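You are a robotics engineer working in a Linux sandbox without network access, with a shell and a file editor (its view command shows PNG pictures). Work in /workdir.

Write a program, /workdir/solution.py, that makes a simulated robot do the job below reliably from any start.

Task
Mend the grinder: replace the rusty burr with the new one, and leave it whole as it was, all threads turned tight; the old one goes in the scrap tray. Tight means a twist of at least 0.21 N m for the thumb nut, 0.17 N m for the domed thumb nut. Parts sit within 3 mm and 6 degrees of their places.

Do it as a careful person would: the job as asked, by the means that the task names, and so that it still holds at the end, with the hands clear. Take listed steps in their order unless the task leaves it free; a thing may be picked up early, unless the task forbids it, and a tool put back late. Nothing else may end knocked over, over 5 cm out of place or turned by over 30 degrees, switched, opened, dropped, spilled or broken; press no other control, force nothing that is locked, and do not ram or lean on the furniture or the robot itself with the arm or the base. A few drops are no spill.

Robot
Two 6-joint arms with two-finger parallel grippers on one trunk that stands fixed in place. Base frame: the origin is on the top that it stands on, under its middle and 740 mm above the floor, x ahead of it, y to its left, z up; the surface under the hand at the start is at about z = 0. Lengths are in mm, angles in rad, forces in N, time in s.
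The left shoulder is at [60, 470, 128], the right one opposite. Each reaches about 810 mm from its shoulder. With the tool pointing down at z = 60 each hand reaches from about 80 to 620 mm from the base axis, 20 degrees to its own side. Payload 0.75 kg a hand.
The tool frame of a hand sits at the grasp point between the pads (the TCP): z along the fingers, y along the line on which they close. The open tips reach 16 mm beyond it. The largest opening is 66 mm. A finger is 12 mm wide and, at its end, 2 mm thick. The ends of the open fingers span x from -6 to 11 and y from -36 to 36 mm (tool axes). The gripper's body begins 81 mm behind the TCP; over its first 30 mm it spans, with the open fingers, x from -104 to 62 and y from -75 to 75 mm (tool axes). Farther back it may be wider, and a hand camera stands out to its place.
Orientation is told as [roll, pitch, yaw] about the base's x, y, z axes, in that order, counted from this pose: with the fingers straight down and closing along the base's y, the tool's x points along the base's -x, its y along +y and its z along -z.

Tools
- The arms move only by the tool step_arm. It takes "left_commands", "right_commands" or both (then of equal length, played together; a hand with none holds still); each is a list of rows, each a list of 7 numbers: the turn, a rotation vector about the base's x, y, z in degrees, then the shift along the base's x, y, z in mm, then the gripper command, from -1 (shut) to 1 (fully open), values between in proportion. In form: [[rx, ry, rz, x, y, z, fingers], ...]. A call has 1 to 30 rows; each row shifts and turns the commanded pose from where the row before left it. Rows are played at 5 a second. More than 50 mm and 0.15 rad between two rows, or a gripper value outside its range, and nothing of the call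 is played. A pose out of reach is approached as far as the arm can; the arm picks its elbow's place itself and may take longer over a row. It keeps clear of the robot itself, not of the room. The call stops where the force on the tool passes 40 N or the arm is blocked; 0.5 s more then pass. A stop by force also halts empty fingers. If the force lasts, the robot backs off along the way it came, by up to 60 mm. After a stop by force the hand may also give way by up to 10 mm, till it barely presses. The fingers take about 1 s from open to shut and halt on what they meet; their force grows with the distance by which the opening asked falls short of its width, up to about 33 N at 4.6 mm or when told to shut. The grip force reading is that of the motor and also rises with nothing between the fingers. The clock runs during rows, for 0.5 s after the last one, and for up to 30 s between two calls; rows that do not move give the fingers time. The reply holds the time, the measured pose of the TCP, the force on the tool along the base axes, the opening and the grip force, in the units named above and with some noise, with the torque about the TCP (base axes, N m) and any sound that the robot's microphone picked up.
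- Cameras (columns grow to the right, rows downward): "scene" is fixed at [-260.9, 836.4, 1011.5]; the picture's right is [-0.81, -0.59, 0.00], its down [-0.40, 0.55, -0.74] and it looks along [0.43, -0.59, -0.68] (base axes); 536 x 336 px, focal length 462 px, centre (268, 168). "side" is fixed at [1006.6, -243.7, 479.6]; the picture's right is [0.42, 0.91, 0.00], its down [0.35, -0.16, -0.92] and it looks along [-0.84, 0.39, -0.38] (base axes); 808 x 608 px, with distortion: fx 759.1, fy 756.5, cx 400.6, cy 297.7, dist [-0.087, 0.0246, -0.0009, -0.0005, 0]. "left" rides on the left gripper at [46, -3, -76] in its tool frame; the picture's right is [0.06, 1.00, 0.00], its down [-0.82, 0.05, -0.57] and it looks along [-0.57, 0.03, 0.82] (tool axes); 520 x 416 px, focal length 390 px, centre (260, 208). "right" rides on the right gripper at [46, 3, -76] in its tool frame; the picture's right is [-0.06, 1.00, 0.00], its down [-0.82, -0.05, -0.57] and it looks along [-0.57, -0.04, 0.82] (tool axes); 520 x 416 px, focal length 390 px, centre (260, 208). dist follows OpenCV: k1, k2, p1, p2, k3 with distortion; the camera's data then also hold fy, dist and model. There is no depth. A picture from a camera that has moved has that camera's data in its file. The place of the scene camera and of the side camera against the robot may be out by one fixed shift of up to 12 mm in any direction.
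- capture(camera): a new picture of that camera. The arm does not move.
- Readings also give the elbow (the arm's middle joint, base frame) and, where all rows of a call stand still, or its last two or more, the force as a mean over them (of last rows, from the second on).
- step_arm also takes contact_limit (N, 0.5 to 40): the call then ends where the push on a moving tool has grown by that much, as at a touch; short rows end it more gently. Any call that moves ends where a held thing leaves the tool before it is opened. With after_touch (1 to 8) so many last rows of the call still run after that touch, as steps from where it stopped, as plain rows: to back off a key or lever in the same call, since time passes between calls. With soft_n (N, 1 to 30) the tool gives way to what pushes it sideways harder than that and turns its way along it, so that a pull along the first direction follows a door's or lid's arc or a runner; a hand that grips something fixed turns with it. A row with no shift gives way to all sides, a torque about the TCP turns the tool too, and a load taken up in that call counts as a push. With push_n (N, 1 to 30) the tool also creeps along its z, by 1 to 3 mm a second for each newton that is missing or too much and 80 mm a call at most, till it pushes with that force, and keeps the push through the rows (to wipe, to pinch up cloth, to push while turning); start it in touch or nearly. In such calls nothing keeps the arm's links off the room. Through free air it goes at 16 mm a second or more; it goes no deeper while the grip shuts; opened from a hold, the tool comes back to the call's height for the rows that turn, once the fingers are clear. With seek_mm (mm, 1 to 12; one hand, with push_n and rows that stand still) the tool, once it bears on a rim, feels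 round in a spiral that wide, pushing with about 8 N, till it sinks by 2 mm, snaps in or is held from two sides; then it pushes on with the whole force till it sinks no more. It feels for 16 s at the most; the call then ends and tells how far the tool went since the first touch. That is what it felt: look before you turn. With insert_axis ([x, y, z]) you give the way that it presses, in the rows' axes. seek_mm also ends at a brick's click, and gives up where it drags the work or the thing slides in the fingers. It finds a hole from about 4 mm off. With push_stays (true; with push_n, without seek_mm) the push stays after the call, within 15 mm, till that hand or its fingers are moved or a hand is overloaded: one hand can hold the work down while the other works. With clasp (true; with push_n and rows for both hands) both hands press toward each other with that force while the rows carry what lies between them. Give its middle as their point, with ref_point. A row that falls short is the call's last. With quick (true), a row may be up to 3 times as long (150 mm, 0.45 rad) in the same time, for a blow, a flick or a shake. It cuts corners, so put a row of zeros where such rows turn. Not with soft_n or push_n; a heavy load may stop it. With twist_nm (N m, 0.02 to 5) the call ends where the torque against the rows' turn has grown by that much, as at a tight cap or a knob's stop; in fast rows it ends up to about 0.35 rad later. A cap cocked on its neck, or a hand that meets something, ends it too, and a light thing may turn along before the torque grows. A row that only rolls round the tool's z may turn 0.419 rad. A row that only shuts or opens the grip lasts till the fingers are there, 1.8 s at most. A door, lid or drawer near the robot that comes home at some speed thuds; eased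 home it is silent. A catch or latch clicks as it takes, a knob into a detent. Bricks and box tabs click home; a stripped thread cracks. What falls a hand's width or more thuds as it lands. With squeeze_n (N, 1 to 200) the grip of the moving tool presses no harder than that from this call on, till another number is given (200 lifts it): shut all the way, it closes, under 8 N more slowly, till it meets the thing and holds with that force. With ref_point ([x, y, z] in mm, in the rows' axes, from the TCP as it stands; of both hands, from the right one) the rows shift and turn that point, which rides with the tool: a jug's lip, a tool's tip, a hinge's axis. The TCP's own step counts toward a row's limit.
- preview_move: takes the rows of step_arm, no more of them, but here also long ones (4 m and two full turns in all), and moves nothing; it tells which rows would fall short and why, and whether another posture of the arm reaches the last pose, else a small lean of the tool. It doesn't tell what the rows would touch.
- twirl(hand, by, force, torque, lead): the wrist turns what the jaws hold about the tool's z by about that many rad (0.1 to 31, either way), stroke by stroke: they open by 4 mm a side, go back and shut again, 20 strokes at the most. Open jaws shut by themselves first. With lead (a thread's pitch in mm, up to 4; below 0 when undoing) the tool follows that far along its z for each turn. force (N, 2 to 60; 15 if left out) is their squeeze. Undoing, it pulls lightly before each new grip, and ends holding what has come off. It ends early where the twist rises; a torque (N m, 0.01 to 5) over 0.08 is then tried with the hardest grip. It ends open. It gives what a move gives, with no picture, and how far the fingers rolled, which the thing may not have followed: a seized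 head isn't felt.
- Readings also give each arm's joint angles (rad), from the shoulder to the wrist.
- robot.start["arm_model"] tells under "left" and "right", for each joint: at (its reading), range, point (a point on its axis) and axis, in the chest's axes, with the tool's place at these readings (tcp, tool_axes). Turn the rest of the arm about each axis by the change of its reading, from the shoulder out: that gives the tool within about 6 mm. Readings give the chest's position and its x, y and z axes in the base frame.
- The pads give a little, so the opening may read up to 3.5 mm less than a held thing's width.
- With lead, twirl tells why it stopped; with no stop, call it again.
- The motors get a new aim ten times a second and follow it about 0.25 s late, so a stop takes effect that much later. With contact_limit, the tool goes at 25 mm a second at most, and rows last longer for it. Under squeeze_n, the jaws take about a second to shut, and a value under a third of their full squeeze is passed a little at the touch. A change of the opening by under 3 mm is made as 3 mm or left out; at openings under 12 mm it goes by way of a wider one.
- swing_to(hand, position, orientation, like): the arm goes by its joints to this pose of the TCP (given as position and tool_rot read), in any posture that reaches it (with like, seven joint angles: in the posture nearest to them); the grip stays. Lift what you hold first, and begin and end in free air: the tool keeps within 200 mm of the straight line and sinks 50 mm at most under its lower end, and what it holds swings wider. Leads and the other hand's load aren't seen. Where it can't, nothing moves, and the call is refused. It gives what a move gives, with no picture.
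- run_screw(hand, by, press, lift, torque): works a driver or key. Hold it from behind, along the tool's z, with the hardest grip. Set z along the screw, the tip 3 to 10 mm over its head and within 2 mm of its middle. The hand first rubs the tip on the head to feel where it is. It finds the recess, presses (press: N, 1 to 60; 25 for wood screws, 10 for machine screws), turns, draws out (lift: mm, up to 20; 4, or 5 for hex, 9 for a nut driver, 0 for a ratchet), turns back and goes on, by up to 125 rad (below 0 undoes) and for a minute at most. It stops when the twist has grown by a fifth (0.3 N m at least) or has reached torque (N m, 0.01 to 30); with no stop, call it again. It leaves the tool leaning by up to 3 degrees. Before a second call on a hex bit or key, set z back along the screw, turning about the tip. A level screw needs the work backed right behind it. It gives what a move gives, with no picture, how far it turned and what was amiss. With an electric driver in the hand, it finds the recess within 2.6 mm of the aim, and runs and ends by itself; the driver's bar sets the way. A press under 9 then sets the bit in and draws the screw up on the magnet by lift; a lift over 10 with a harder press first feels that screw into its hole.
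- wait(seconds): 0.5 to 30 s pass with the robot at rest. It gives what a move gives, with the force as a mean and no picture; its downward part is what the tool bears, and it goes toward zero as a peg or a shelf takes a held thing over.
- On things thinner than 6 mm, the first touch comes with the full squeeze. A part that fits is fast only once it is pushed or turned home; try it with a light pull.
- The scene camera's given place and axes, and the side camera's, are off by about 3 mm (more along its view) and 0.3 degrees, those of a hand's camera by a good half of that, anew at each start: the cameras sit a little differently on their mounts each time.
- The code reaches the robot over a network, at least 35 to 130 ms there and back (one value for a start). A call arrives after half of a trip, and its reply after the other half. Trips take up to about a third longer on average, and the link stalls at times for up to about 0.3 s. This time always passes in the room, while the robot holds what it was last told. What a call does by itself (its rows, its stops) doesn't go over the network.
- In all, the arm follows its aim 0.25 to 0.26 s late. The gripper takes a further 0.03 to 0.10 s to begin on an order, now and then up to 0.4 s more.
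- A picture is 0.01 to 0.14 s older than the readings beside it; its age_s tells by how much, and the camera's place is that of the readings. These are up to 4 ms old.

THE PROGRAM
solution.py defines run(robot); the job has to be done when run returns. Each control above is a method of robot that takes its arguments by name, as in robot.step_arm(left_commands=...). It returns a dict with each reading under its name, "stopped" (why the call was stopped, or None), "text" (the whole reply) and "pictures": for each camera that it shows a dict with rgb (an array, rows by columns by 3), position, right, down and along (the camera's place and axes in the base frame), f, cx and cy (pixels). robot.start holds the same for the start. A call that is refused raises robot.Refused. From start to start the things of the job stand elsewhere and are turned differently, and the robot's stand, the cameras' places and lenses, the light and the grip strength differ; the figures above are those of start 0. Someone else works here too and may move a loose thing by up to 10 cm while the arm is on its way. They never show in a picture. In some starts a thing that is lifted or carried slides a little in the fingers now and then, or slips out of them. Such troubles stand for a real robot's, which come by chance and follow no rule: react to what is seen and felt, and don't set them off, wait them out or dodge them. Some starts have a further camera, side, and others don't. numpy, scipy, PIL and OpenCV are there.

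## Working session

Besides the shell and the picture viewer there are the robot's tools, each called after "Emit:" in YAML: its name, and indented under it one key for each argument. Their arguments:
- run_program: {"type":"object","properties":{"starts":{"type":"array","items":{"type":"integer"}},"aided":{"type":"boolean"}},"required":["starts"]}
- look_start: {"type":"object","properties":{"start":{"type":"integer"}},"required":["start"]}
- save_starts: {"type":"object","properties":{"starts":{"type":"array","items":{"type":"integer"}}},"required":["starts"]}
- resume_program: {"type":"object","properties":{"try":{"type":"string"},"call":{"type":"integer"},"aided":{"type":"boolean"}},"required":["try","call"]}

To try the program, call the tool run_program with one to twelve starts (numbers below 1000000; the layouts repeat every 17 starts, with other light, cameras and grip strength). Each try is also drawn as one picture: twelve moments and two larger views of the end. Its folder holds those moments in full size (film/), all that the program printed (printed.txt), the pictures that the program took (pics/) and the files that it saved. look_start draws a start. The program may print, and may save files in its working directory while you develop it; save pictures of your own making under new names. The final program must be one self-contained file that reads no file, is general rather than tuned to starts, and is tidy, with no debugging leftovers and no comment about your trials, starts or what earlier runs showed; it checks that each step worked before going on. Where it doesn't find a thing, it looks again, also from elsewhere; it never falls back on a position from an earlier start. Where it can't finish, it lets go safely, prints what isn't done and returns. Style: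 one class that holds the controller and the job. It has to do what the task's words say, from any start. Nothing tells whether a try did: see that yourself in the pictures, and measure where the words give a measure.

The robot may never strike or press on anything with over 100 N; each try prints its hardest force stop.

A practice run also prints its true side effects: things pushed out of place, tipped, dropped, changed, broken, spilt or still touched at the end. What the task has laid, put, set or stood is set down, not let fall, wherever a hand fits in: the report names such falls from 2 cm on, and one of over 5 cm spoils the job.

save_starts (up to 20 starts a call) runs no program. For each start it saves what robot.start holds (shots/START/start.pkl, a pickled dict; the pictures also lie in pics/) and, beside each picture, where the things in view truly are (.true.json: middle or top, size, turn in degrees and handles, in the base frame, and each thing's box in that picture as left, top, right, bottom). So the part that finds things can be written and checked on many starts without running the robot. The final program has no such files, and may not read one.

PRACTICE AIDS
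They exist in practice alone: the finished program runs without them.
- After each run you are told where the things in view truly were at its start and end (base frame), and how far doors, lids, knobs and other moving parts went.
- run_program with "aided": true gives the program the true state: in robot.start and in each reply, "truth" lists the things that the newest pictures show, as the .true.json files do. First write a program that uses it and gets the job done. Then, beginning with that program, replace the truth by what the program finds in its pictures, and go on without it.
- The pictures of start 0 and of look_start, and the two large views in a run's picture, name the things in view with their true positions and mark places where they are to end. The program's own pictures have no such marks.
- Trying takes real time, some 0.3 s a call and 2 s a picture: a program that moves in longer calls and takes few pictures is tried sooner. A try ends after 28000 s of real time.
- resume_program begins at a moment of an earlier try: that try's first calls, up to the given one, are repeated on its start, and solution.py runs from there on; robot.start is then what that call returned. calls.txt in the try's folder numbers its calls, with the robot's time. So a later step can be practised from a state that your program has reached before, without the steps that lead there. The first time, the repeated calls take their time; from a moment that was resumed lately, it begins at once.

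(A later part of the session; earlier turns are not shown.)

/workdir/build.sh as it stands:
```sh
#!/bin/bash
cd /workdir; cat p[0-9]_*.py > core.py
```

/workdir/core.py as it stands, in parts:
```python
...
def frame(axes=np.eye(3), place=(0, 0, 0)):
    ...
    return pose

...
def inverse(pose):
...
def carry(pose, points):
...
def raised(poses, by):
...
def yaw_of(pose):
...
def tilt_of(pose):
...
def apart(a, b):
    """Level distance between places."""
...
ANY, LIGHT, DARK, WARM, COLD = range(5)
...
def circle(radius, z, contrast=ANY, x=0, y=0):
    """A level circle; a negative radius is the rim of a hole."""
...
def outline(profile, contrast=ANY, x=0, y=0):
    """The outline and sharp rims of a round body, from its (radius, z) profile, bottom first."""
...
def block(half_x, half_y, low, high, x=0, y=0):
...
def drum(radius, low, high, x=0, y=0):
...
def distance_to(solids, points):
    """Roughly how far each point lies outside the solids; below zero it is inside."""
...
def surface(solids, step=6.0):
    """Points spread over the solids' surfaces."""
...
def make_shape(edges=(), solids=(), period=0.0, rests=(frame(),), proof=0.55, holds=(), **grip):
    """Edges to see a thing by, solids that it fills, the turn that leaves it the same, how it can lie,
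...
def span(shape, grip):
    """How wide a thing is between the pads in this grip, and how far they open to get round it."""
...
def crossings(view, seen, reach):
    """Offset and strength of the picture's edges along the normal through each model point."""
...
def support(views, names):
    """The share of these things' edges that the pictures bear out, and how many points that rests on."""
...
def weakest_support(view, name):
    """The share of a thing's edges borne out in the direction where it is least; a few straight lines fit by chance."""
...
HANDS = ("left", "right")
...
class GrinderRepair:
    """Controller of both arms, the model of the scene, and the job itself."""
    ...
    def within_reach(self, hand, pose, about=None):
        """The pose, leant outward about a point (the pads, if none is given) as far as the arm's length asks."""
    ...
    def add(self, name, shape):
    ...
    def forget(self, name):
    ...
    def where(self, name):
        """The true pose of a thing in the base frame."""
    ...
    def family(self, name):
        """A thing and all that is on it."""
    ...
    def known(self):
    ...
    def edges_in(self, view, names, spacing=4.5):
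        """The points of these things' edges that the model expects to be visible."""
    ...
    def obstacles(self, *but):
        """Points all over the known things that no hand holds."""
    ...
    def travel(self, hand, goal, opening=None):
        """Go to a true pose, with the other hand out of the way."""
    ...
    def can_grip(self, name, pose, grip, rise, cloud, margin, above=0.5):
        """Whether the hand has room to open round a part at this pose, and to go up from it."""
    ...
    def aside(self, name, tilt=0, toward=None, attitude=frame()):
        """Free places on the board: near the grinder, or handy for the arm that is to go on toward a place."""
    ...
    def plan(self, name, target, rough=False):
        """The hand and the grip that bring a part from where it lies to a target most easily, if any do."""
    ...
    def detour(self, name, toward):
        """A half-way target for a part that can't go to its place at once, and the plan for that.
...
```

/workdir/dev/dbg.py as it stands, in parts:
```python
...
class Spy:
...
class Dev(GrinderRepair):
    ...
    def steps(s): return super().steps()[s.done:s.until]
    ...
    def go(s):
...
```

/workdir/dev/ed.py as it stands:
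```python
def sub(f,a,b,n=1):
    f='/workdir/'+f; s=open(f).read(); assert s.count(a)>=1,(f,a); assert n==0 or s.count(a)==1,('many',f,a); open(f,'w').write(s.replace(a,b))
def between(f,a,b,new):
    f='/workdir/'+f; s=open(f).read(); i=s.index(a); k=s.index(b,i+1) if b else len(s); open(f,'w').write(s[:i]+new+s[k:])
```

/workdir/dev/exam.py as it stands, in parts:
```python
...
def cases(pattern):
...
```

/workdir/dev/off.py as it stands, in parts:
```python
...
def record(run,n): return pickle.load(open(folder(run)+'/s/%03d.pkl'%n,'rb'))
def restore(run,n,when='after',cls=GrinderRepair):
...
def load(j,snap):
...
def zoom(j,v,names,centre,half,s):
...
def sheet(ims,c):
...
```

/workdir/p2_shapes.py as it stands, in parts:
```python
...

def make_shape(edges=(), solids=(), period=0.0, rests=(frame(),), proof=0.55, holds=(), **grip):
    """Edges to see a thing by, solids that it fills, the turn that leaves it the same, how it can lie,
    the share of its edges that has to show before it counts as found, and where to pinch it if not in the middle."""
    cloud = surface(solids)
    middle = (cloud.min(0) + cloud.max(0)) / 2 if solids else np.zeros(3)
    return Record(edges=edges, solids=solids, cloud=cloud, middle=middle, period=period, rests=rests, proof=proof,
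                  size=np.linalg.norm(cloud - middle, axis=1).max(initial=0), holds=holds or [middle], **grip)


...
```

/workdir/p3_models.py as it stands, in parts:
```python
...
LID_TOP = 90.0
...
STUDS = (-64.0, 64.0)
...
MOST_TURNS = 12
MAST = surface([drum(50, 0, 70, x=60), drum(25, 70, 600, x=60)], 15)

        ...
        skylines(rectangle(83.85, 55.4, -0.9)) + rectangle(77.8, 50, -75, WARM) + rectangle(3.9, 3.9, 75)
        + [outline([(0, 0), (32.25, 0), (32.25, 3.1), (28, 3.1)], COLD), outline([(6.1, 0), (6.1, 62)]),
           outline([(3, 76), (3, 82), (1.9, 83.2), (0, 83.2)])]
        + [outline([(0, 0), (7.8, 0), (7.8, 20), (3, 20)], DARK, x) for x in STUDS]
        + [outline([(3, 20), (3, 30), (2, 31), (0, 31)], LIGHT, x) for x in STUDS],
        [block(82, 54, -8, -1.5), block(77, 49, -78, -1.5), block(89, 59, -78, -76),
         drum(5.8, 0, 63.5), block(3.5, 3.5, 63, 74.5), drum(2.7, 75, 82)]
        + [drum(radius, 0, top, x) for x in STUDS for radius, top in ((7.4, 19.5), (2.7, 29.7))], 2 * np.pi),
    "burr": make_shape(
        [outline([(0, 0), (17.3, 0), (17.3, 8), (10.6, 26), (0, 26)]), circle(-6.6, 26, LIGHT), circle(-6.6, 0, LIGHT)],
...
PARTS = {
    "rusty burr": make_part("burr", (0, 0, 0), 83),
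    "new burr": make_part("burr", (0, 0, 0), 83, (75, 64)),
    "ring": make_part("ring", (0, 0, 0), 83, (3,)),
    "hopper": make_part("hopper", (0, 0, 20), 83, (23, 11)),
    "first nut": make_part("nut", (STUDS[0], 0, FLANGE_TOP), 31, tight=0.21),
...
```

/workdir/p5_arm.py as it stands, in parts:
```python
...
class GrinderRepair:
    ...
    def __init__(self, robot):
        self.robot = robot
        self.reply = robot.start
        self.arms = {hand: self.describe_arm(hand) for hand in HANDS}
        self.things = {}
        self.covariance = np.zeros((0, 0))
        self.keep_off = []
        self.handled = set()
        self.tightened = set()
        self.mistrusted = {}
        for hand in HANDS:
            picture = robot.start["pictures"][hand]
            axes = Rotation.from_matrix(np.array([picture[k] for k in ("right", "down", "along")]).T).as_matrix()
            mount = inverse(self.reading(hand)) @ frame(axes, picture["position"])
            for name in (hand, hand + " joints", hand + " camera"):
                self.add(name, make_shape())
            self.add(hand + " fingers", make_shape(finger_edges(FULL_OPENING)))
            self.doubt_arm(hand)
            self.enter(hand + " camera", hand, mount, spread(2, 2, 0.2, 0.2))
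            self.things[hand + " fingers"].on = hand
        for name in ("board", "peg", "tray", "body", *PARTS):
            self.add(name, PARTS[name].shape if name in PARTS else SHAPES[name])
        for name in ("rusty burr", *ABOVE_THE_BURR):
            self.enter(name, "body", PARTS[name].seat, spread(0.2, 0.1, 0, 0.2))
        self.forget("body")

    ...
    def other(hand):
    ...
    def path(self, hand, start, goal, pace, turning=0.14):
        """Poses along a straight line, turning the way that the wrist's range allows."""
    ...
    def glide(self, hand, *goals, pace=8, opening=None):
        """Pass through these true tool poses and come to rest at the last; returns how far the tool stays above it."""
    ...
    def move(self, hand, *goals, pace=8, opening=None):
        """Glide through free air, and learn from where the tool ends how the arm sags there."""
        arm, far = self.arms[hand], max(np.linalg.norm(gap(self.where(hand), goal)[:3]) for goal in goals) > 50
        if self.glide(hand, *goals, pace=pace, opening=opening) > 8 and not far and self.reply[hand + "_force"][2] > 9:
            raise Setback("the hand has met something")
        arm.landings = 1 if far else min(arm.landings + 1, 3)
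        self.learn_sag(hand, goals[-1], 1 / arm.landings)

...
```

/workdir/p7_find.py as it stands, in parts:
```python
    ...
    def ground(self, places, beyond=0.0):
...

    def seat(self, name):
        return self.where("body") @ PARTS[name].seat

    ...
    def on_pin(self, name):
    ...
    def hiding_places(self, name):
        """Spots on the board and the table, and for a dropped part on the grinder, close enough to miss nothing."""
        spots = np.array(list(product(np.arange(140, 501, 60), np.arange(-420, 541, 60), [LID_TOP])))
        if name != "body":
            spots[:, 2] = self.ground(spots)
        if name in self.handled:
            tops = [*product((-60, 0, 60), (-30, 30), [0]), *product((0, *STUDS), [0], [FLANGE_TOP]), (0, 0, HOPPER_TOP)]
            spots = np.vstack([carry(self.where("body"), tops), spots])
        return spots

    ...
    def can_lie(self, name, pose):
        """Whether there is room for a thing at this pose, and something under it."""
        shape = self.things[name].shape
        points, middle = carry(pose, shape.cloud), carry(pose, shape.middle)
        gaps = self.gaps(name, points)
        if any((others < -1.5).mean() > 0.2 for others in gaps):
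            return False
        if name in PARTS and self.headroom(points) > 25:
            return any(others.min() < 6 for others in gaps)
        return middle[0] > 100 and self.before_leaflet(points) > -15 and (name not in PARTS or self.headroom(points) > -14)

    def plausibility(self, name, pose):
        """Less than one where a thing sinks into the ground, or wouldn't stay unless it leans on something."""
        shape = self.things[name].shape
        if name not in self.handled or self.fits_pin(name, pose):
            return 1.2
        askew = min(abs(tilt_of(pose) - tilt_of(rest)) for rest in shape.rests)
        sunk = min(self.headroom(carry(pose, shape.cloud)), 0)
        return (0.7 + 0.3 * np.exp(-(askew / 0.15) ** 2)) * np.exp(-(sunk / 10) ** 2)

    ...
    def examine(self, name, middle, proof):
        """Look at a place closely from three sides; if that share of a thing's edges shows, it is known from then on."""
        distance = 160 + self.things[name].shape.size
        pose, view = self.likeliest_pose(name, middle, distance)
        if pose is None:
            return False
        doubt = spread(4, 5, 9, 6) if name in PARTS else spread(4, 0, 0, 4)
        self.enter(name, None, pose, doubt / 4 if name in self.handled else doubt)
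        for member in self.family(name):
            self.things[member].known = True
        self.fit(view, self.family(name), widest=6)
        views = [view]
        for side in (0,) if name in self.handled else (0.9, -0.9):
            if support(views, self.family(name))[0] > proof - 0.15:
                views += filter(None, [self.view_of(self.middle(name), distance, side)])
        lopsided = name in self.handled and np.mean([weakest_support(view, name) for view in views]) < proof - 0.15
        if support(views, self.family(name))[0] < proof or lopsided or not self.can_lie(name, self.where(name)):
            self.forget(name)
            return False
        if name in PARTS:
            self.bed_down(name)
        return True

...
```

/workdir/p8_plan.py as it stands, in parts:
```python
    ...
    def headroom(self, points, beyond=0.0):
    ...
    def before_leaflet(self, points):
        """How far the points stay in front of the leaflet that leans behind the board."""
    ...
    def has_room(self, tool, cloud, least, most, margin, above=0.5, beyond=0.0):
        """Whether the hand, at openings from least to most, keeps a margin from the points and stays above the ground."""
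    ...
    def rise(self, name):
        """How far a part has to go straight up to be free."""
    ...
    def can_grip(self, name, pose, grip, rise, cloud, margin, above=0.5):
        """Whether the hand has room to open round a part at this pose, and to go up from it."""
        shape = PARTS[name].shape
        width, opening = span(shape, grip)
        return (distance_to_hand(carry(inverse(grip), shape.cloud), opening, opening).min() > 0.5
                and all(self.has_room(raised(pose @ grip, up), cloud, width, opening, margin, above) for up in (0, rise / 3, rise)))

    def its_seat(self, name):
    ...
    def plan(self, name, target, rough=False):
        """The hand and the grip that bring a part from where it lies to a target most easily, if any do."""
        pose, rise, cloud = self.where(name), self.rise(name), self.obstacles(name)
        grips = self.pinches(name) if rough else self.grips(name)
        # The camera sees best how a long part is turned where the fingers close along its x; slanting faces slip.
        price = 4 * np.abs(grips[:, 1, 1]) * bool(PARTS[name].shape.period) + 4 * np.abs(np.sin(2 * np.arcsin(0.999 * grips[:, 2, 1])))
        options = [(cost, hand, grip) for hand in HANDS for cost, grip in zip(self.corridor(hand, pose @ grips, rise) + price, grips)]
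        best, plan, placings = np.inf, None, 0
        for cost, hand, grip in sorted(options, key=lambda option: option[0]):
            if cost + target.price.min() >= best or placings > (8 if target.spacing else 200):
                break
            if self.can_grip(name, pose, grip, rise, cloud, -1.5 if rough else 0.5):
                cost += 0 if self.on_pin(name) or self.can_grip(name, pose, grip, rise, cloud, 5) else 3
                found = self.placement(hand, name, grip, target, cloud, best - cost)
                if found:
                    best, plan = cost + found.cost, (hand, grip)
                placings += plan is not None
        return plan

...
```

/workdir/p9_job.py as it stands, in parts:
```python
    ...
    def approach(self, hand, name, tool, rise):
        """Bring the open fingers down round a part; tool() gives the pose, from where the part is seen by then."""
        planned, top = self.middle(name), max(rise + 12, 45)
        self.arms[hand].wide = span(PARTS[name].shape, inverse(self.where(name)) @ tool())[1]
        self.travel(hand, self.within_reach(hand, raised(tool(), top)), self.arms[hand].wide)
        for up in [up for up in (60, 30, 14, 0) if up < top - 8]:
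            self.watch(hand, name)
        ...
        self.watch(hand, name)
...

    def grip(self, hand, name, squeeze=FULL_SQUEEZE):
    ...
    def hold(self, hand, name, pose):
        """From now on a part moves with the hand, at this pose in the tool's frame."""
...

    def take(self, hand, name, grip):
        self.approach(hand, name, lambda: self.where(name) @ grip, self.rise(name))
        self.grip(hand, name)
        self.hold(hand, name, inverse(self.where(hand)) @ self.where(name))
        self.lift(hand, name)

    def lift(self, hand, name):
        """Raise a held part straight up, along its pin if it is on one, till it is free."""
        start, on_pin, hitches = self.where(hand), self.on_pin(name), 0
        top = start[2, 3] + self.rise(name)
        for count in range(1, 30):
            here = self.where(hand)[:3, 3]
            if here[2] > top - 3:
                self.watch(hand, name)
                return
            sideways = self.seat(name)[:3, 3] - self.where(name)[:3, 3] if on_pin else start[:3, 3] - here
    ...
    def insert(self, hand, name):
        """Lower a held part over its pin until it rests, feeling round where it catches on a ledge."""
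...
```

```bash
cd /workdir && cat dev/off.py | head -70; cat dev/plantest.py | head -60
```

```text
import sys,glob; sys.path.insert(0,'/workdir/dev')
from dbg import *
def folder(run): return sorted(glob.glob('/workdir/runs/%s'%run) or glob.glob('/workdir/runs/%s*'%run))[-1]
def record(run,n): return pickle.load(open(folder(run)+'/s/%03d.pkl'%n,'rb'))
def restore(run,n,when='after',cls=GrinderRepair):
    st=pickle.load(open(folder(run)+'/s/start.pkl','rb')); r=record(run,n); snap=r[when]
    j=cls(Record(start=st)); load(j,snap)
    v=j.as_view(r['hand'],r['picture']); v.truth=r['truth']
    return j,v
def load(j,snap):
    j.reply=snap['reply']
    for name,(on,pose,known) in snap['things'].items():
        t=j.things[name]; t.on,t.pose,t.known=on,pose.copy(),known
    cov=snap['cov'].astype(float)
    if len(cov)==len(j.covariance): j.covariance=cov
    else:
        idx=np.concatenate([np.arange(len(j.covariance))[j.things[n].slot] for n in snap['things']]); j.covariance=j.covariance*0; j.covariance[np.ix_(idx,idx)]=cov
        for h in HANDS: j.things[h].pose=nudged(frame(),(gap(frame(),j.things[h].pose).reshape(2,3)@j.arm_axes(h,j.reply[h+'_position']).T).ravel()); j.things[h+' joints'].pose=np.zeros(6)
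def ray(j,v,uv,name):
    cam=inverse(j.where(name))@j.where(v.hand+' camera')
    return cam[:3,3],cam[:3,:3]@np.r_[(np.array(uv,float)-v.centre)/v.f,1]
def on_plane(j,v,uv,name,z):
    e,d=ray(j,v,uv,name); return e+d*(z-e[2])/d[2]
def zoom(j,v,names,centre,half,s):
    c=project(v,j.where(v.hand+' camera'),centre); x0,y0=np.clip(np.round(c-half).astype(int),0,v.size-2*np.array(half)*np.ones(2,int))
    hx,hy=np.array(half)*np.ones(2,int)
    im=cv2.resize((255*(v.rgb[y0:y0+2*hy,x0:x0+2*hx,::-1]/255.)**.65).astype(np.uint8),None,fx=s,fy=s,interpolation=cv2.INTER_CUBIC)
    if names:
        seen=j.edges_in(v,names,spacing=3.5)
        for p in seen.pixels: cv2.circle(im,tuple(int(round(a*16)) for a in (p-(x0,y0)+.5)*s-.5),14,(0,255,0),-1,cv2.LINE_AA,4)
    cv2.putText(im,'%d,%d'%(x0,y0),(4,16),0,.5,(0,255,255),1)
    return im
def sheet(ims,c):
    H=max(i.shape[0] for i in ims); W=max(i.shape[1] for i in ims)
    ims=[np.pad(i,((0,H-i.shape[0]),(0,W-i.shape[1]),(0,0))) for i in ims]
    while len(ims)%c: ims.append(ims[0]*0)
    cv2.imwrite('/workdir/v/a.png',np.vstack([np.hstack(ims[r:r+c]) for r in range(0,len(ims),c)]))
"""can a dropped part be brought to its seat? planning only"""
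import sys,re; sys.path.insert(0,'/workdir/dev')
from off import *
from multiprocessing import Pool
RUNS=['018_start2','018_start4','018_start5','018_start10','017_start14','017_start13']
def state(run,text):
    L=open(folder(run)+'/log.txt').read(); i=L.index(': '+text); n=int(re.findall(r' #(\d+) ',L[:i])[-1])
    j,v=restore(run,n); j.keep_off=[carry(j.where('peg'),SHAPES['peg'].cloud)] if j.things['peg'].known else []; j.handled=set(PARTS)
    for h in HANDS:
        if j.held(h): j.hand_over(j.held(h),None,spread())
    return j
def lay(j,name,spot,rest,yaw):
    sh=PARTS[name].shape
    return upright(*spot,yaw)@frame(place=-carry(rest,sh.middle)*(1,1,0)-(carry(rest,sh.cloud)[:,2].min()-.3)*UP)@rest
def case(seed):
    rng=np.random.default_rng(seed); name=rng.choice(['new burr','ring','first nut','second nut','crank','domed nut','first nut','domed nut']); run=rng.choice(RUNS)
    j=state(run,'put on the '+name); sh=PARTS[name].shape; home=j.middle(name); B=j.where('body'); j.forget(name)
    while True:
        kind=rng.choice(['lid','near','near','home'])
        if kind=='lid': spot=carry(B,(rng.uniform(-78,78),rng.uniform(-50,50),0))
        else:
            spot=(B[:3,3] if kind=='near' else home)+np.r_[rng.normal(0,95 if kind=='near' else 45,2),0]; spot[2]=j.ground(spot)
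        rests=[r for r in sh.rests if not (name=='new burr' and abs(tilt_of(r)-.52)<.05)]
        pose=lay(j,name,spot,rests[rng.integers(len(rests))],rng.uniform(0,6.28)); pts=carry(pose,sh.cloud)
        if all(g.min()>.5 for g in j.gaps(name,pts)) and j.before_leaflet(pts)>0 and distance_to(sh.solids,carry(inverse(pose),j.obstacles(name))).min()>.5 and j.headroom(pts)>-1: break
    j.enter(name,None,pose,spread(1)); t0=time.process_time(); story=[]
    gapmin=min(g.min() for g in j.gaps(name,pts[pts[:,2]>spot[2]+4]))
    ok=SIM(j,name,story,rng)
    return ok,'%4d %-11s %-10s %-4s t%3.0f at%s gap%3.0f leaf%3.0f %4.1fs %s %s'%(seed,run,name,kind,np.degrees(tilt_of(pose)),f1(spot),gapmin,j.before_leaflet(pts),time.process_time()-t0,'OK ' if ok else 'BAD',' '.join(story))
def SIM(j,name,story,rng):
    target=partial(j.its_seat,name)
    for _ in range(ATTEMPTS):
        if j.plan(name,target()): return True
        try: halfway,(hand,grip)=j.detour(name,target().places[0,:3,3])
        except Setback: return False
        rough=not np.isclose(j.grips(name),grip).all((1,2)).any()
        pose=j.placement(hand,name,grip,halfway(),j.obstacles(name)).pose; t=np.degrees(tilt_of(pose))
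        story.append('%s%s l%.0f>t%.0f'%('ROUGH ' if rough else '',hand[0],180-np.degrees(tilt_of(j.where(name)@grip)),t))
        sh=PARTS[name].shape; m=carry(pose,sh.middle); m[2]=12
        if t<50: pose=lay(j,name,m,frame(),yaw_of(pose))
        elif halfway().tilt:
            if name=='crank': pose=upright(*m)@resting(sh,swung(pose,unit(np.cross(UP,pose[:3,2]))*np.radians(90-t),m))
            else: pose=lay(j,name,m,sh.rests[2 if name=='new burr' else 1],bearing(pose[:3,2]))
        j.enter(name,None,pose,spread(1))
    return False
def OLD(j,name,story,rng):
    target=partial(j.its_seat,name)
    for _ in range(ATTEMPTS):
        if j.plan(name,target()): return True
        for tilt in np.radians([0, 15, 30, 95, 110]):
            h=j.aside(name,tilt,target().places[0,:3,3]); plan=j.plan(name,h) if tilt < max(tilt_of(j.where(name)) - 0.7, 0.1) else None
            if plan: break
        else: return False
        pose=j.placement(plan[0],name,plan[1],h,j.obstacles(name)).pose; t=np.degrees(tilt)
        story.append('%s l%.0f>t%.0f'%(plan[0][0],180-np.degrees(tilt_of(j.where(name)@plan[1])),t))
        if t>1: pose=lay(j,name,np.r_[pose[:2,3],12],frame() if t<50 else PARTS[name].shape.rests[2 if name=='new burr' else 1],bearing(pose[:3,2]))
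        j.enter(name,None,pose,spread(1))
    return False
if not hasattr(GrinderRepair,'detour'): SIM=OLD
if __name__=='__main__':
```

```bash
cd /workdir && mkdir -p old/v10 && cp p*.py core.py old/v10/ && sed -n 60,80p dev/plantest.py; (time timeout 400 python3 dev/plantest.py 0 120 > /tmp/plan_before.txt) 2>&1 | grep real; grep -c OK /tmp/plan_before.txt; grep BAD /tmp/plan_before.txt | cut -c1-150; tail -2 /tmp/plan_before.txt
```

```text
if __name__=='__main__':
    with Pool(2) as pool: R=pool.map(case,[int(a) for a in sys.argv[2:]] or range(int(sys.argv[1])),1)
    print(sum(r[0] for r in R),len(R))
    for ok,s in R:
        if not ok or s.count('>')>2 or sys.argv[2:]: print(s)
real	0m5.708s
0
 120 017_start13 first nut  lid  t  0 at[386.5 206.2 90.0] gap  2 leaf140  4.0s BAD 
0 1
 120 017_start13 first nut  lid  t  0 at[386.5 206.2 90.0] gap  2 leaf140  4.0s BAD 
```

```bash
cd /workdir && (timeout 500 python3 dev/plantest.py 100 > /tmp/plan_before.txt 2>&1 &) ; sleep 3; python3 - <<'P'
import sys; sys.path.insert(0,'/workdir/dev')
from ed import *
sub('p8_plan.py','''        """Whether the hand has room to open round a part at this pose, and to go up from it."""''','''        """Whether the hand has room to open round a part at this pose, and all the way up from it."""''')
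sub('p8_plan.py','''                and all(self.has_room(raised(pose @ grip, up), cloud, width, opening, margin, above) for up in (0, rise / 3, rise)))''',
'''                and all(self.has_room(raised(pose @ grip, up), cloud, width, opening, margin, above)
                        for up in (0, rise / 3, *rise + np.arange(0, 81, 20))))''')
sub('p5_arm.py','''        if self.glide(hand, *goals, pace=pace, opening=opening) > 8 and not far and self.reply[hand + "_force"][2] > 9:''',
'''        if self.glide(hand, *goals, pace=pace, opening=opening) > (14 if far else 8) and self.reply[hand + "_force"][2] > 9:''')
sub('p5_arm.py','''        self.mistrusted = {}
''','''        self.mistrusted = {}
        self.failed_grips = {}
''')
sub('p8_plan.py','''        options = [(cost, hand, grip) for hand''','''        for failed in self.failed_grips.get(name, ()) if not self.on_pin(name) else ():
            price += 3 * (np.abs((pose @ grips - failed)[:, :3] / (0.4, 0.4, 0.4, 25)).max((1, 2)) < 1)
        options = [(cost, hand, grip) for hand''')
sub('p9_job.py','''    def take(self, hand, name, grip):
        self.approach(hand, name, lambda: self.where(name) @ grip, self.rise(name))
        self.grip(hand, name)
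        self.hold(hand, name, inverse(self.where(hand)) @ self.where(name))
        self.lift(hand, name)
''','''    def take(self, hand, name, grip):
        """Pick a part up. A grip that fails is kept in mind, and a place where two fail is mistrusted."""
        tool, middle, failed = self.where(name) @ grip, self.middle(name), self.failed_grips.pop(name, [])
        try:
            self.approach(hand, name, lambda: self.where(name) @ grip, self.rise(name))
            self.grip(hand, name)
            self.hold(hand, name, inverse(self.where(hand)) @ self.where(name))
            self.lift(hand, name)
        except Setback:
            self.failed_grips[name] = [*failed, tool]
            if any(apart(tool[:3, 3], other[:3, 3]) < 25 for other in failed):
                self.mistrusted[name] = [middle]
            raise
        self.mistrusted.pop(name, None)
''')
sub('p7_find.py','''        """Spots on the board and the table, and for a dropped part on the grinder, close enough to miss nothing."""
        spots = np.array(list(product(np.arange(140, 501, 60), np.arange(-420, 541, 60), [LID_TOP])))
        if name != "body":
            spots[:, 2] = self.ground(spots)
''','''        """Spots close enough together to miss nothing; a dropped part may have rolled far, or lie on the grinder."""
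        more = 120 * (name in self.handled)
        spots = np.array(list(product(np.arange(140 - more, 501, 60), np.arange(-420 - more, 541 + more, 60), [LID_TOP])))
        spots = spots[self.off_the_robot(spots)]
        if name != "body":
            spots[:, 2] = self.ground(spots)
''')
sub('p7_find.py','''    def seat(self, name):''','''    def off_the_robot(self, places):
        """Whether these places are clear of the feet of the mast and the arms."""
        feet = [(MAST_FOOT, 55), *((arm.shoulder, 120) for arm in self.arms.values())]
        return np.all([apart(places, foot) > radius for foot, radius in feet], 0)

    def seat(self, name):''')
sub('p3_models.py','''MAST = surface([drum(50, 0, 70, x=60), drum(25, 70, 600, x=60)], 15)''','''MAST_FOOT = (60, 0)
MAST = surface([drum(50, 0, 70, *MAST_FOOT), drum(25, 70, 600, *MAST_FOOT)], 15)''')
sub('p7_find.py','''        return middle[0] > 100 and self.before_leaflet(points) > -15 and (name not in PARTS or self.headroom(points) > -14)
''','''        return self.off_the_robot(middle) and self.before_leaflet(points) > -15 and (name not in PARTS or self.headroom(points) > -14)

    def sunk(self, name, pose):
        """How deep a part at this pose would be in the ground or in the grinder's box."""
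        points = carry(pose, self.things[name].shape.cloud)
        return -min(self.headroom(points), distance_to(BOX, carry(inverse(self.where("body")), points)).min(), 0)
''')
sub('p7_find.py','''        sunk = min(self.headroom(carry(pose, shape.cloud)), 0)
        return (0.7 + 0.3 * np.exp(-(askew / 0.15) ** 2)) * np.exp(-(sunk / 10) ** 2)''','''        return (0.7 + 0.3 * np.exp(-(askew / 0.15) ** 2)) * np.exp(-(self.sunk(name, pose) / 10) ** 2)''')
sub('p7_find.py','''        lopsided = name in self.handled and np.mean([weakest_support(view, name) for view in views]) < proof - 0.15
        if support(views, self.family(name))[0] < proof or lopsided or not self.can_lie(name, self.where(name)):''',
'''        unlikely = name in self.handled and (np.mean([weakest_support(view, name) for view in views]) < proof - 0.15
                                             or self.sunk(name, self.where(name)) > 6)
        if support(views, self.family(name))[0] < proof or unlikely or not self.can_lie(name, self.where(name)):''')
sub('p3_models.py','''        [block(82, 54, -8, -1.5), block(77, 49, -78, -1.5), block(89, 59, -78, -76),
         drum(5.8, 0, 63.5), block(3.5, 3.5, 63, 74.5), drum(2.7, 75, 82)]''','''        [*BOX, drum(5.8, 0, 63.5), block(3.5, 3.5, 63, 74.5), drum(2.7, 75, 82)]''')
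sub('p3_models.py','''MAST_FOOT = (60, 0)''','''BOX = [block(82, 54, -8, -1.5), block(77, 49, -78, -1.5), block(89, 59, -78, -76)]
MAST_FOOT = (60, 0)''')
P
grep -n "ring\[" runs/027_start28/log.txt | sed -n '1,3p' | cut -c1-100; cat dev/exam.py | head -50
```

```text
1048: 974.2    #148 l arm[3.4 0.5 0.8][-0.7 2.1 -0.6] board:165/0.89 tray:94/0.62 body:291/0.86 rust
1050: 977.6    #149 l arm[3.3 0.6 0.6][-0.7 2.2 -0.2] board:181/0.90 tray:98/0.62 body:330/0.87 rust
1052: 980.8    #150 l arm[3.1 0.7 0.7][-0.6 2.3 0.0] board:110/0.95 tray:106/0.69 body:391/0.87 rust
"""replay recorded examine calls with the present code"""
import sys,re; sys.path.insert(0,'/workdir/dev')
from off import *
from multiprocessing import Pool
def cases(pattern):
    out=[]
    for f in sorted(glob.glob('/workdir/runs/%s/log.txt'%pattern)):
        L=open(f).read(); L=L[L.find('==== step 1 '):]
        for m in re.finditer(r'> examine\(([a-z ]*), \[([^]]*)\], ([\d.]*)\)\n(.*?)< examine = (\w+)',L,re.S):
            first=int(re.findall(r' #(\d+) ',L[:m.start()])[-1])+1; run=f.split('/')[-2]; t0=float(L[L.rfind('\n',0,m.start())+1:].split()[0])
            if record(run,first)['before']['reply']['clock']<=t0+.06: first+=1
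            ns=list(range(first,first+m[4].count('> view_of')))
            if m[1] in PARTS and ns: out.append((f.split('/')[-2],m[1],np.array(m[2].split(),float),float(m[3]),ns,m[5]))
    return out
class Replay(GrinderRepair):
    def view_of(s,spot,distance,side=0,hand=None):
        if not s.ns: return None
        r=record(s.rn,s.ns.pop(0)); snap=r['before']; s.reply=snap['reply']; t=s.things[s.name]; keep=(t.on,t.pose,t.known); c=s.covariance[t.slot,t.slot].copy()
        load(s,snap); s.enter(s.name,keep[0],keep[1],c); t.known=keep[2]
        v=s.as_view(r['hand'],r['picture']); s.fit(v,s.known()); s.truths+=r['truth'] or []; s.last=v; s.views.append(v); return v
    def weigh(s,name,pose,views):
        g=super().weigh(name,pose,views); s.weighed.append((len(views),g)); return g
def work(c):
    run,name,mid,proof,ns,old=c; j,v=restore(run,ns[0],'before',Replay); j.rn,j.ns,j.name,j.truths,j.weighed=run,list(ns),name,[],[]; j.handled.add(name); j.views=[]
    t0=time.process_time(); ok=j.examine(name,mid,proof); t0=time.process_time()-t0
    others=[j.middle(n) for n in PARTS if n!=name and TRUE[n]==TRUE[name] and j.things[n].known]
    T=[t for t in j.truths if t['name']==TRUE[name] and all(np.linalg.norm(o-t['centre'])>10 for o in others)]; t=min(T,key=lambda t:np.linalg.norm(t['centre']-mid)) if T else None
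    s='%-12s %-10s #%d+%d old %-5s new %-5s %4.1fs '%(run,name,ns[0],len(ns),old,ok,t0)
    s+='true d%.0f z%.0f t%.0f | '%(apart(t['centre'],mid),t['centre'][2],t.get('tilt',0)) if t else 'not in view | '
    if j.weighed:
        k=j.weighed[-1][0]
        for g in distinct(sorted([g for n,g in j.weighed if n==k],key=score,reverse=True),PARTS[name].shape,3):
            m=carry(g.pose,PARTS[name].shape.middle); s+='%dv %.0f/%.2f e%.0f t%.0f%s; '%(k,g.score,g.share,np.linalg.norm(m-t['centre']) if t else -1,np.degrees(tilt_of(g.pose)),'' if j.can_lie(name,g.pose) else 'X')
    if ok: s+=' W '+' '.join('%d/%.2f/%.2f'%(len(v.hits.get(name,())),support([v],[name])[0],weakest_support(v,name)) for v in j.views[-2:] if len(v.hits.get(name,()))==len(v.normals.get(name,())))
    if ok: s+=' => e%s t%.0f'%(f1(j.middle(name)-t['centre']) if t else '?',np.degrees(tilt_of(j.where(name))))
    return s
if __name__=='__main__':
    C=[c for p in sys.argv[1:] for c in cases(p) if re.search(os.environ.get('N',''),c[0]+' '+c[1])]; print(len(C))
    with Pool(2) as pool:
        for s in pool.imap(work,C): print(s,flush=True)
```

```bash
cd /workdir && sleep 100; cat /tmp/plan_before.txt | cut -c1-150; ./build.sh; cat > /tmp/t11.py <<'P'
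import sys,re; sys.path.insert(0,'/workdir/dev')
from exam import *
for pat in ('01[6-9]_*','02[0-7]_*'):
  for run,name,mid,proof,ns,old in cases(pat):
    if old!='True': continue
    try: r=record(run,ns[-1]); j,v=restore(run,ns[-1],'after')
    except Exception as e: continue
    if not j.things[name].known: continue
    T=[t for t in r['truth'] or () if t['name']==TRUE[name]]
    e=min([np.linalg.norm(t['centre']-j.middle(name)) for t in T] or [-1])
    s=j.sunk(name,j.where(name))
    if s>2 or e>15 or e<0: print(run,name,ns[-1],'sunk %.1f err %.0f tilt %.0f z %.0f'%(s,e,np.degrees(tilt_of(j.where(name))),j.middle(name)[2]))
    else: print('.',end='')
P
timeout 400 python3 /tmp/t11.py
```

```text
..018_start1 second nut 93 sunk 7.5 err 4 tilt 25 z 13
018_start11 domed nut 39 sunk 2.1 err 4 tilt 34 z 25
018_start11 second nut 77 sunk 0.0 err 97 tilt 55 z 105
018_start13 first nut 121 sunk 1.0 err 107 tilt 96 z 102
......018_start6 domed nut 108 sunk 3.1 err 8 tilt 13 z 21
....................................019_start28 ring 222 sunk 6.6 err 125 tilt 73 z 34
019_start30 domed nut 40 sunk 0.0 err 165 tilt 159 z 160
...............................027_start28 ring 223 sunk 10.6 err 240 tilt 23 z 97
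027_start28 ring 241 sunk 8.0 err 241 tilt 21 z 99
027_start28 ring 250 sunk 6.7 err 239 tilt 11 z 96
027_start28 ring 259 sunk 4.4 err 242 tilt 19 z 101
027_start28 ring 350 sunk 5.2 err 241 tilt 15 z 99
....027_start30 ring 232 sunk 9.1 err 486 tilt 23 z 98
.....
```

```bash
cd /workdir && cat /tmp/plan_before.txt | cut -c1-150; cat > /tmp/t12.py <<'P'
import sys; sys.path.insert(0,'/workdir/dev')
from off import *
ims=[]
for n in (227,263,229):
    j,v=restore('027_start28',n); j.forget('ring')
    c=j.where('body')[:3,3]
    ims.append(zoom(j,v,None,c,(130,110),2))
    j.things['body'].shape=make_shape([circle(-27.5,3.1),circle(-27.5,0),outline([(0, 0), (32.25, 0), (32.25, 3.1), (28, 3.1)])],[drum(5.8, 0, 63.5)])
    ims.append(zoom(j,v,['body'],c,(130,110),2))
sheet(ims[0::2]+ims[1::2],3)
P
python3 /tmp/t12.py
```

```text
(no output)
```

View /workdir/v/a.png

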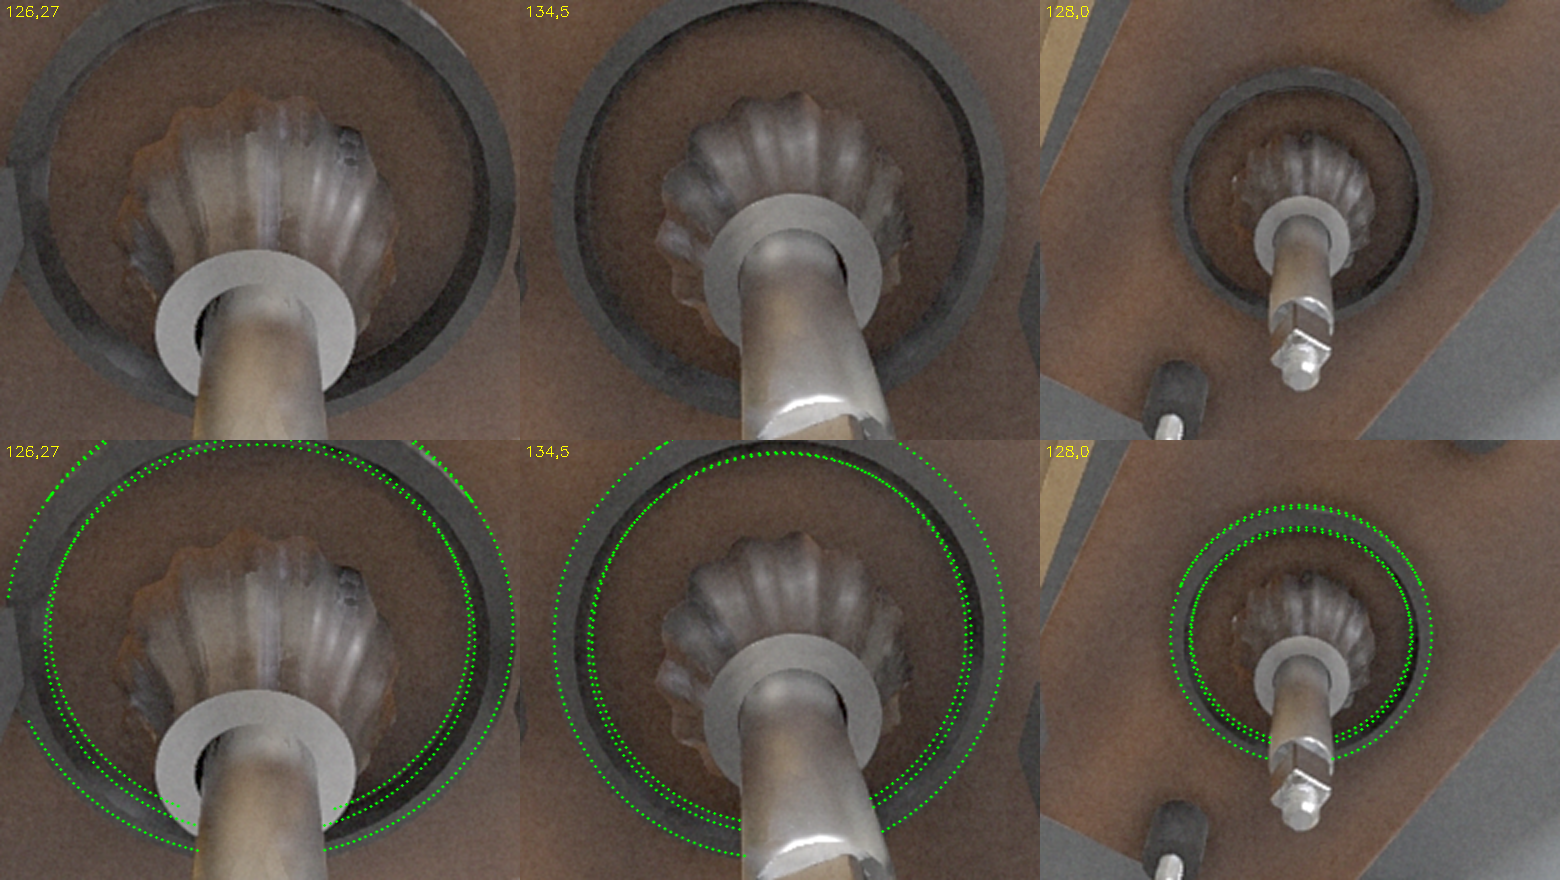

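```bash
cd /workdir && cat /tmp/plan_before.txt | cut -c1-150; cat > /tmp/t13.py <<'P'
import sys; sys.path.insert(0,'/workdir/dev')
from off import *
base=SHAPES['body'].edges
def trial(run,n,extra):
    SHAPES['body'].edges=list(base)+extra
    j,v=restore(run,n,'before'); names=j.known()
    if 'body' not in names: return None
    j.fit(v,names); 
    seen=j.edges_in(v,['body'])
    out=[]
    for e in extra:
        SHAPES['body'].edges=[e]; s=j.edges_in(v,['body'])
        if len(s.points)>15:
            off,st=crossings(v,s,4); w=st*np.exp(-off**2/8); d=np.linalg.norm(s.points.mean(0)-j.where(v.hand+' camera')[:3,3])/v.f
            out.append(((w*off).sum()/w.sum()*d,((st*np.exp(-off**2/2)).sum(1)>.25).mean()))
        else: out.append((np.nan,np.nan))
    return inverse(j.where(v.hand))@j.where('body'),j.where(v.hand),out,j.on_pin('ring') and j.things['ring'].known,support([v],['body'])[0]
for extra in ([circle(-27.5,0.8),circle(-29.3,3.1)],[circle(-27.5,1.5)],[circle(-27.5,0)]):
    R=[]
    for run in ('027_start53','027_start58','027_start3'):
        for n in range(20,300,9):
            try: a=trial(run,n,[]); b=trial(run,n,extra)
            except FileNotFoundError: continue
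            if a: R.append((np.linalg.norm((a[0]-b[0])[:3,3]),a[3],b[4]-a[4],*np.ravel(b[2])))
    R=np.array(R,float)
    for k in (0,1): print(len(extra),'ring on' if k else 'ring off',(R[:,1]==k).sum(),'shift mean/max',R[R[:,1]==k,0].mean().round(2),R[R[:,1]==k,0].max().round(2),np.nanmean(R[R[:,1]==k,2:],0))
P
timeout 500 python3 /tmp/t13.py 2>&1 | tail
```

```text
2 ring off 17 shift mean/max 0.06 0.39 [ 0.   -0.19  0.91  0.14  0.69]
2 ring on 77 shift mean/max 0.04 0.65 [-0.01 -0.08  0.82  0.33  0.62]
1 ring off 17 shift mean/max 0.08 0.21 [ 0.01 -0.11  0.92]
1 ring on 77 shift mean/max 0.02 0.19 [-0.   -0.11  0.81]
1 ring off 17 shift mean/max 0.09 0.33 [ 0.01 -0.27  0.9 ]
1 ring on 77 shift mean/max 0.02 0.23 [-0.   -0.07  0.82]
```

```bash
cd /workdir && pkill -f plantest; python3 - <<'P'
import sys; sys.path.insert(0,'/workdir/dev')
from ed import *
sub('p3_models.py','''        + [outline([(0, 0), (32.25, 0), (32.25, 3.1), (28, 3.1)], COLD), outline([(6.1, 0), (6.1, 62)]),
           outline([(3, 76), (3, 82), (1.9, 83.2), (0, 83.2)])]''','''        + [outline([(0, 0), (32.25, 0), (32.25, 3.1), (28, 3.1)], COLD), circle(-29.1, 3.1), circle(-27.5, 1.5),
           outline([(6.1, 0), (6.1, 62)]), outline([(3, 76), (3, 82), (1.9, 83.2), (0, 83.2)])]''')
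sub('p7_find.py','self.where(name)) > 6)','self.where(name)) > 4)')
P
./build.sh; cat > /tmp/t14.py <<'P'
import sys; sys.path.insert(0,'/workdir/dev')
from plantest import *
j,v=restore('027_start61',72); j.handled=set(PARTS); j.keep_off=[]
name='second nut'; print(j.where(name)[:3].round(2))
story=[]; t=time.time()
print(j.plan(name,j.aside(name)) is not None, time.time()-t)
try:
    halfway,(hand,grip)=j.detour(name,j.aside(name).places[0,:3,3]); w=j.where(name)@grip
    print(hand,w[:3].round(2),np.degrees(yaw_of(w)),180-np.degrees(tilt_of(w)),halfway().tilt,span(PARTS[name].shape,grip),time.time()-t)
    for m in (-1.5,0,1,2,3,5): print(m,j.can_grip(name,j.where(name),grip,20,j.obstacles(name),m))
except Setback as e: print(e)
P
python3 /tmp/t14.py
```

```text
[[   0.07    0.4    -0.91  338.09]
 [   0.02   -0.92   -0.4  -132.67]
 [  -1.      0.01   -0.07   27.86]]
True 0.35135912895202637
right [[  -0.68   -0.41    0.62  317.78]
 [  -0.1     0.88    0.47 -144.09]
 [  -0.73    0.26   -0.63   34.78]] 24.80283959025737 50.84507870502915 0.0 (np.float64(26.92405164415913), np.float64(37.424051644159135)) 0.8294506072998047
-1.5 True
0 True
1 True
2 True
3 False
5 False
```

```bash
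cd /workdir && python3 - <<'P'
import sys; sys.path.insert(0,'/workdir/dev')
from ed import *
sub('p2_shapes.py','''def make_shape(edges=(), solids=(), period=0.0, rests=(frame(),), proof=0.55, holds=(), **grip):
    """Edges to see a thing by, solids that it fills, the turn that leaves it the same, how it can lie,
    the share of its edges that has to show before it counts as found, and where to pinch it if not in the middle."""
    cloud = surface(solids)
''','''def make_shape(edges=(), solids=(), period=0.0, rests=(frame(),), proof=0.55, holds=(), bulk=(), **grip):
    """Edges to see a thing by, solids that it fills, the turn that leaves it the same, how it can lie, the share
    of its edges that has to show before it counts as found, where to pinch it, and the room to keep out of."""
    cloud = surface(bulk or solids)
''')
between('p3_models.py','''        [*BOX, drum(5.8''','''    "burr": make_shape(''','''        BOX + PINS, 2 * np.pi, bulk=[block(84, 55.5, -78, -1.5), BOX[-1], *PINS]),
''')
sub('p3_models.py','''MAST_FOOT = (60, 0)''','''PINS = ([drum(5.8, 0, 63.5), block(3.5, 3.5, 63, 74.5), drum(2.7, 75, 82)]
        + [drum(radius, 0, top, x) for x in STUDS for radius, top in ((7.4, 19.5), (2.7, 29.7))])
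MAST_FOOT = (60, 0)''')
sub('p9_job.py','''        planned, top = self.middle(name), max(rise + 12, 45)
        self.arms[hand].wide = span(PARTS[name].shape, inverse(self.where(name)) @ tool())[1]
        self.travel(hand, self.within_reach(hand, raised(tool(), top)), self.arms[hand].wide)
        for up in [up for up in (60, 30, 14, 0) if up < top - 8]:''','''        planned, top, cloud = self.middle(name), max(rise + 12, 45), self.obstacles(name)
        self.arms[hand].wide = wide = span(PARTS[name].shape, inverse(self.where(name)) @ tool())[1]
        while top < 120 and not self.has_room(self.within_reach(hand, raised(tool(), top)), cloud, 0, wide, 7):
            top += 10
        self.travel(hand, self.within_reach(hand, raised(tool(), top)), wide)
        for up in [up for up in (90, 60, 30, 14, 0) if up < top - 8]:''')
P
./build.sh; sed -n 1,40p p3_models.py; python3 /tmp/t14.py; grep -n "approach(" runs/027_start53/log.txt | head -20
```

```text
# ---------------------------------------------------------------------------- the things of the job

BOARD_TOP = 12.0
BOARD_HALF = np.array([400.0, 155.0])
TRAY_FLOOR = 4.0
LID_TOP = 90.0
FLANGE_TOP = 24.0
HOPPER_TOP = 58.0
STUDS = (-64.0, 64.0)
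KNOB = (0, -70, 25)
CRANK_PLAY = np.radians(9)
THREAD_PITCH = 1.0
THREAD_LENGTH = 6.0
MOST_TURNS = 12
BOX = [block(82, 54, -8, -1.5), block(77, 49, -78, -1.5), block(89, 59, -78, -76)]
PINS = ([drum(5.8, 0, 63.5), block(3.5, 3.5, 63, 74.5), drum(2.7, 75, 82)]
        + [drum(radius, 0, top, x) for x in STUDS for radius, top in ((7.4, 19.5), (2.7, 29.7))])
MAST_FOOT = (60, 0)
MAST = surface([drum(50, 0, 70, *MAST_FOOT), drum(25, 70, 600, *MAST_FOOT)], 15)


def tipped(*degrees):
    return tuple(pitched(angle) for angle in np.radians(degrees))


# A part also has its width between the pads, and the height above its foot at which they take it.
SHAPES = {
    "board": make_shape(rectangle(390, 145.3, 0, WARM, side=-1), period=np.pi),
    "peg": make_shape([outline([(0, 0), (5.7, 0), (5.7, 7), (4.9, 8), (0, 8)], WARM)], [drum(5.2, 0, 7)], proof=0.35),
    "tray": make_shape(
        rectangle(55, 45, 20, WARM),
        [block(3, 44, 0, 18, x=x) for x in (-51, 51)] + [block(54, 3, 0, 18, y=y) for y in (-41, 41)], np.pi),
    "body": make_shape(
        skylines(rectangle(83.85, 55.4, -0.9)) + rectangle(77.8, 50, -75, WARM) + rectangle(3.9, 3.9, 75)
        + [outline([(0, 0), (32.25, 0), (32.25, 3.1), (28, 3.1)], COLD), circle(-29.1, 3.1), circle(-27.5, 1.5),
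           outline([(6.1, 0), (6.1, 62)]), outline([(3, 76), (3, 82), (1.9, 83.2), (0, 83.2)])]
        + [outline([(0, 0), (7.8, 0), (7.8, 20), (3, 20)], DARK, x) for x in STUDS]
        + [outline([(3, 20), (3, 30), (2, 31), (0, 31)], LIGHT, x) for x in STUDS],
        BOX + PINS, 2 * np.pi, bulk=[block(84, 55.5, -78, -1.5), BOX[-1], *PINS]),
    "burr": make_shape(
[[   0.07    0.4    -0.91  338.09]
 [   0.02   -0.92   -0.4  -132.67]
 [  -1.      0.01   -0.07   27.86]]
False 0.1998131275177002
right [[   0.14   -0.99   -0.05  330.59]
 [  -0.93   -0.15    0.34 -137.5 ]
 [  -0.34    0.     -0.94   43.04]] 98.71975784873541 19.99999999999983 0 (np.float64(21.98615690271983), np.float64(32.48615690271983)) 2.0651378631591797
-1.5 True
0 True
1 True
2 True
3 True
5 False
162: 151.2  > approach(left, domed nut, _, 25)
234: 266.5   > approach(left, crank, _, 24.04)
275: 311.7  > approach(left, second nut, _, 25)
415: 489.5  > approach(left, first nut, _, 25)
537: 646.4   > approach(left, hopper, _, 67.92)
591: 716.1   > approach(left, ring, _, 87.99)
652: 794.0   > approach(left, rusty burr, _, 88.00)
699: 866.5   > approach(right, rusty burr, _, 20)
752: 917.8   > approach(left, new burr, _, 20)
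817: 993.7   > approach(left, ring, _, 20)
881:1071.6   > approach(left, hopper, _, 20)
946:1147.8   > approach(left, first nut, _, 20)
1094:1358.7   > approach(left, second nut, _, 20)
1261:1593.8   > approach(left, crank, _, 20)
1315:1654.0   > approach(left, domed nut, _, 20)
1429:1834.3  > approach(left, crank, _, 20)
1456:1864.1  > approach(left, domed nut, _, 25)
```

```bash
cd /workdir && cat > dev/driver_snap.py <<'P'
import sys; sys.path.insert(0,'/workdir/dev')
from dbg import *
class FromSnap(Dev):
    def __init__(s,robot,run):
        s.n=0; s.depth=0; s.view=None; s.out=open('log.txt','w',buffering=1); s.t0=time.time(); s.setbacks=0
        for d in 'os': os.makedirs(d,exist_ok=True)
        robot=Spy(robot); now=robot.start; d='/workdir/runs/'+run
        rec=next(r for r in (pickle.load(open(f,'rb')) for f in sorted(glob.glob(d+'/s/[0-9]*.pkl'))) if abs(r['before']['reply']['clock']-now['clock'])<.06)
        c=[c for c in (pickle.load(open(f,'rb')) for f in sorted(glob.glob(d+'/ckpt_*'))) if c['reply']['clock']<=now['clock']][-1]
        GrinderRepair.__init__(s,Record(start=c['start'])); s.robot=robot; s.reply=now; robot.start=c['start']; robot.calls=1000
        for n,(on,pose,known) in rec['before']['things'].items(): t=s.things[n]; t.on,t.pose,t.known=on,pose,known
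        s.covariance=rec['before']['cov'].astype(float)
        for h in HANDS: s.arms[h].__dict__.update(c['arms'][h].__dict__); s.arms[h].idle=False; s.arms[h].opening=66
        s.__dict__.update(c['more']); s.resumed=True; s.n_played=1; s.n=rec['n']
        s.handled.add(GrinderRepair.steps(s)[s.done][2]); s.until=s.done+MORE
        pickle.dump(dict(robot.start),open('s/start.pkl','wb'))
RUN='027'; MORE=1
def run(robot):
    Dev.limit=robot.start['clock']+1500; Dev.most_setbacks=6
    FromSnap(robot,'%s_start%s'%(RUN,os.getcwd().split('start')[-1].split('_')[0])).go()
P
cp dev/driver_snap.py solution.py; grep -nE " (49[4-9]|50[0-3])\.[0-9]" runs/027_start61/calls.txt | cut -c1-120 | head; head -3 runs/027_start61/calls.txt | cut -c1-200; ls runs | grep -vE "_start[0-9]+$" | head; (timeout 200 python3 dev/fake.py 2 2>&1 | tail -5 | cut -c1-200)
```

```text
231:231 494.6 s step_arm
232:232 494.7 s capture
233:233 502.1 s step_arm
234:234 502.2 s capture
1 1.1 s swing_to
2 2.1 s swing_to
3 3.1 s step_arm
--- 2
The grinder is mended.
END steps 19 clock 1454 calls 591 pics 0 wall 30 cpu 30
looks 260 hits 51 ik 0
```

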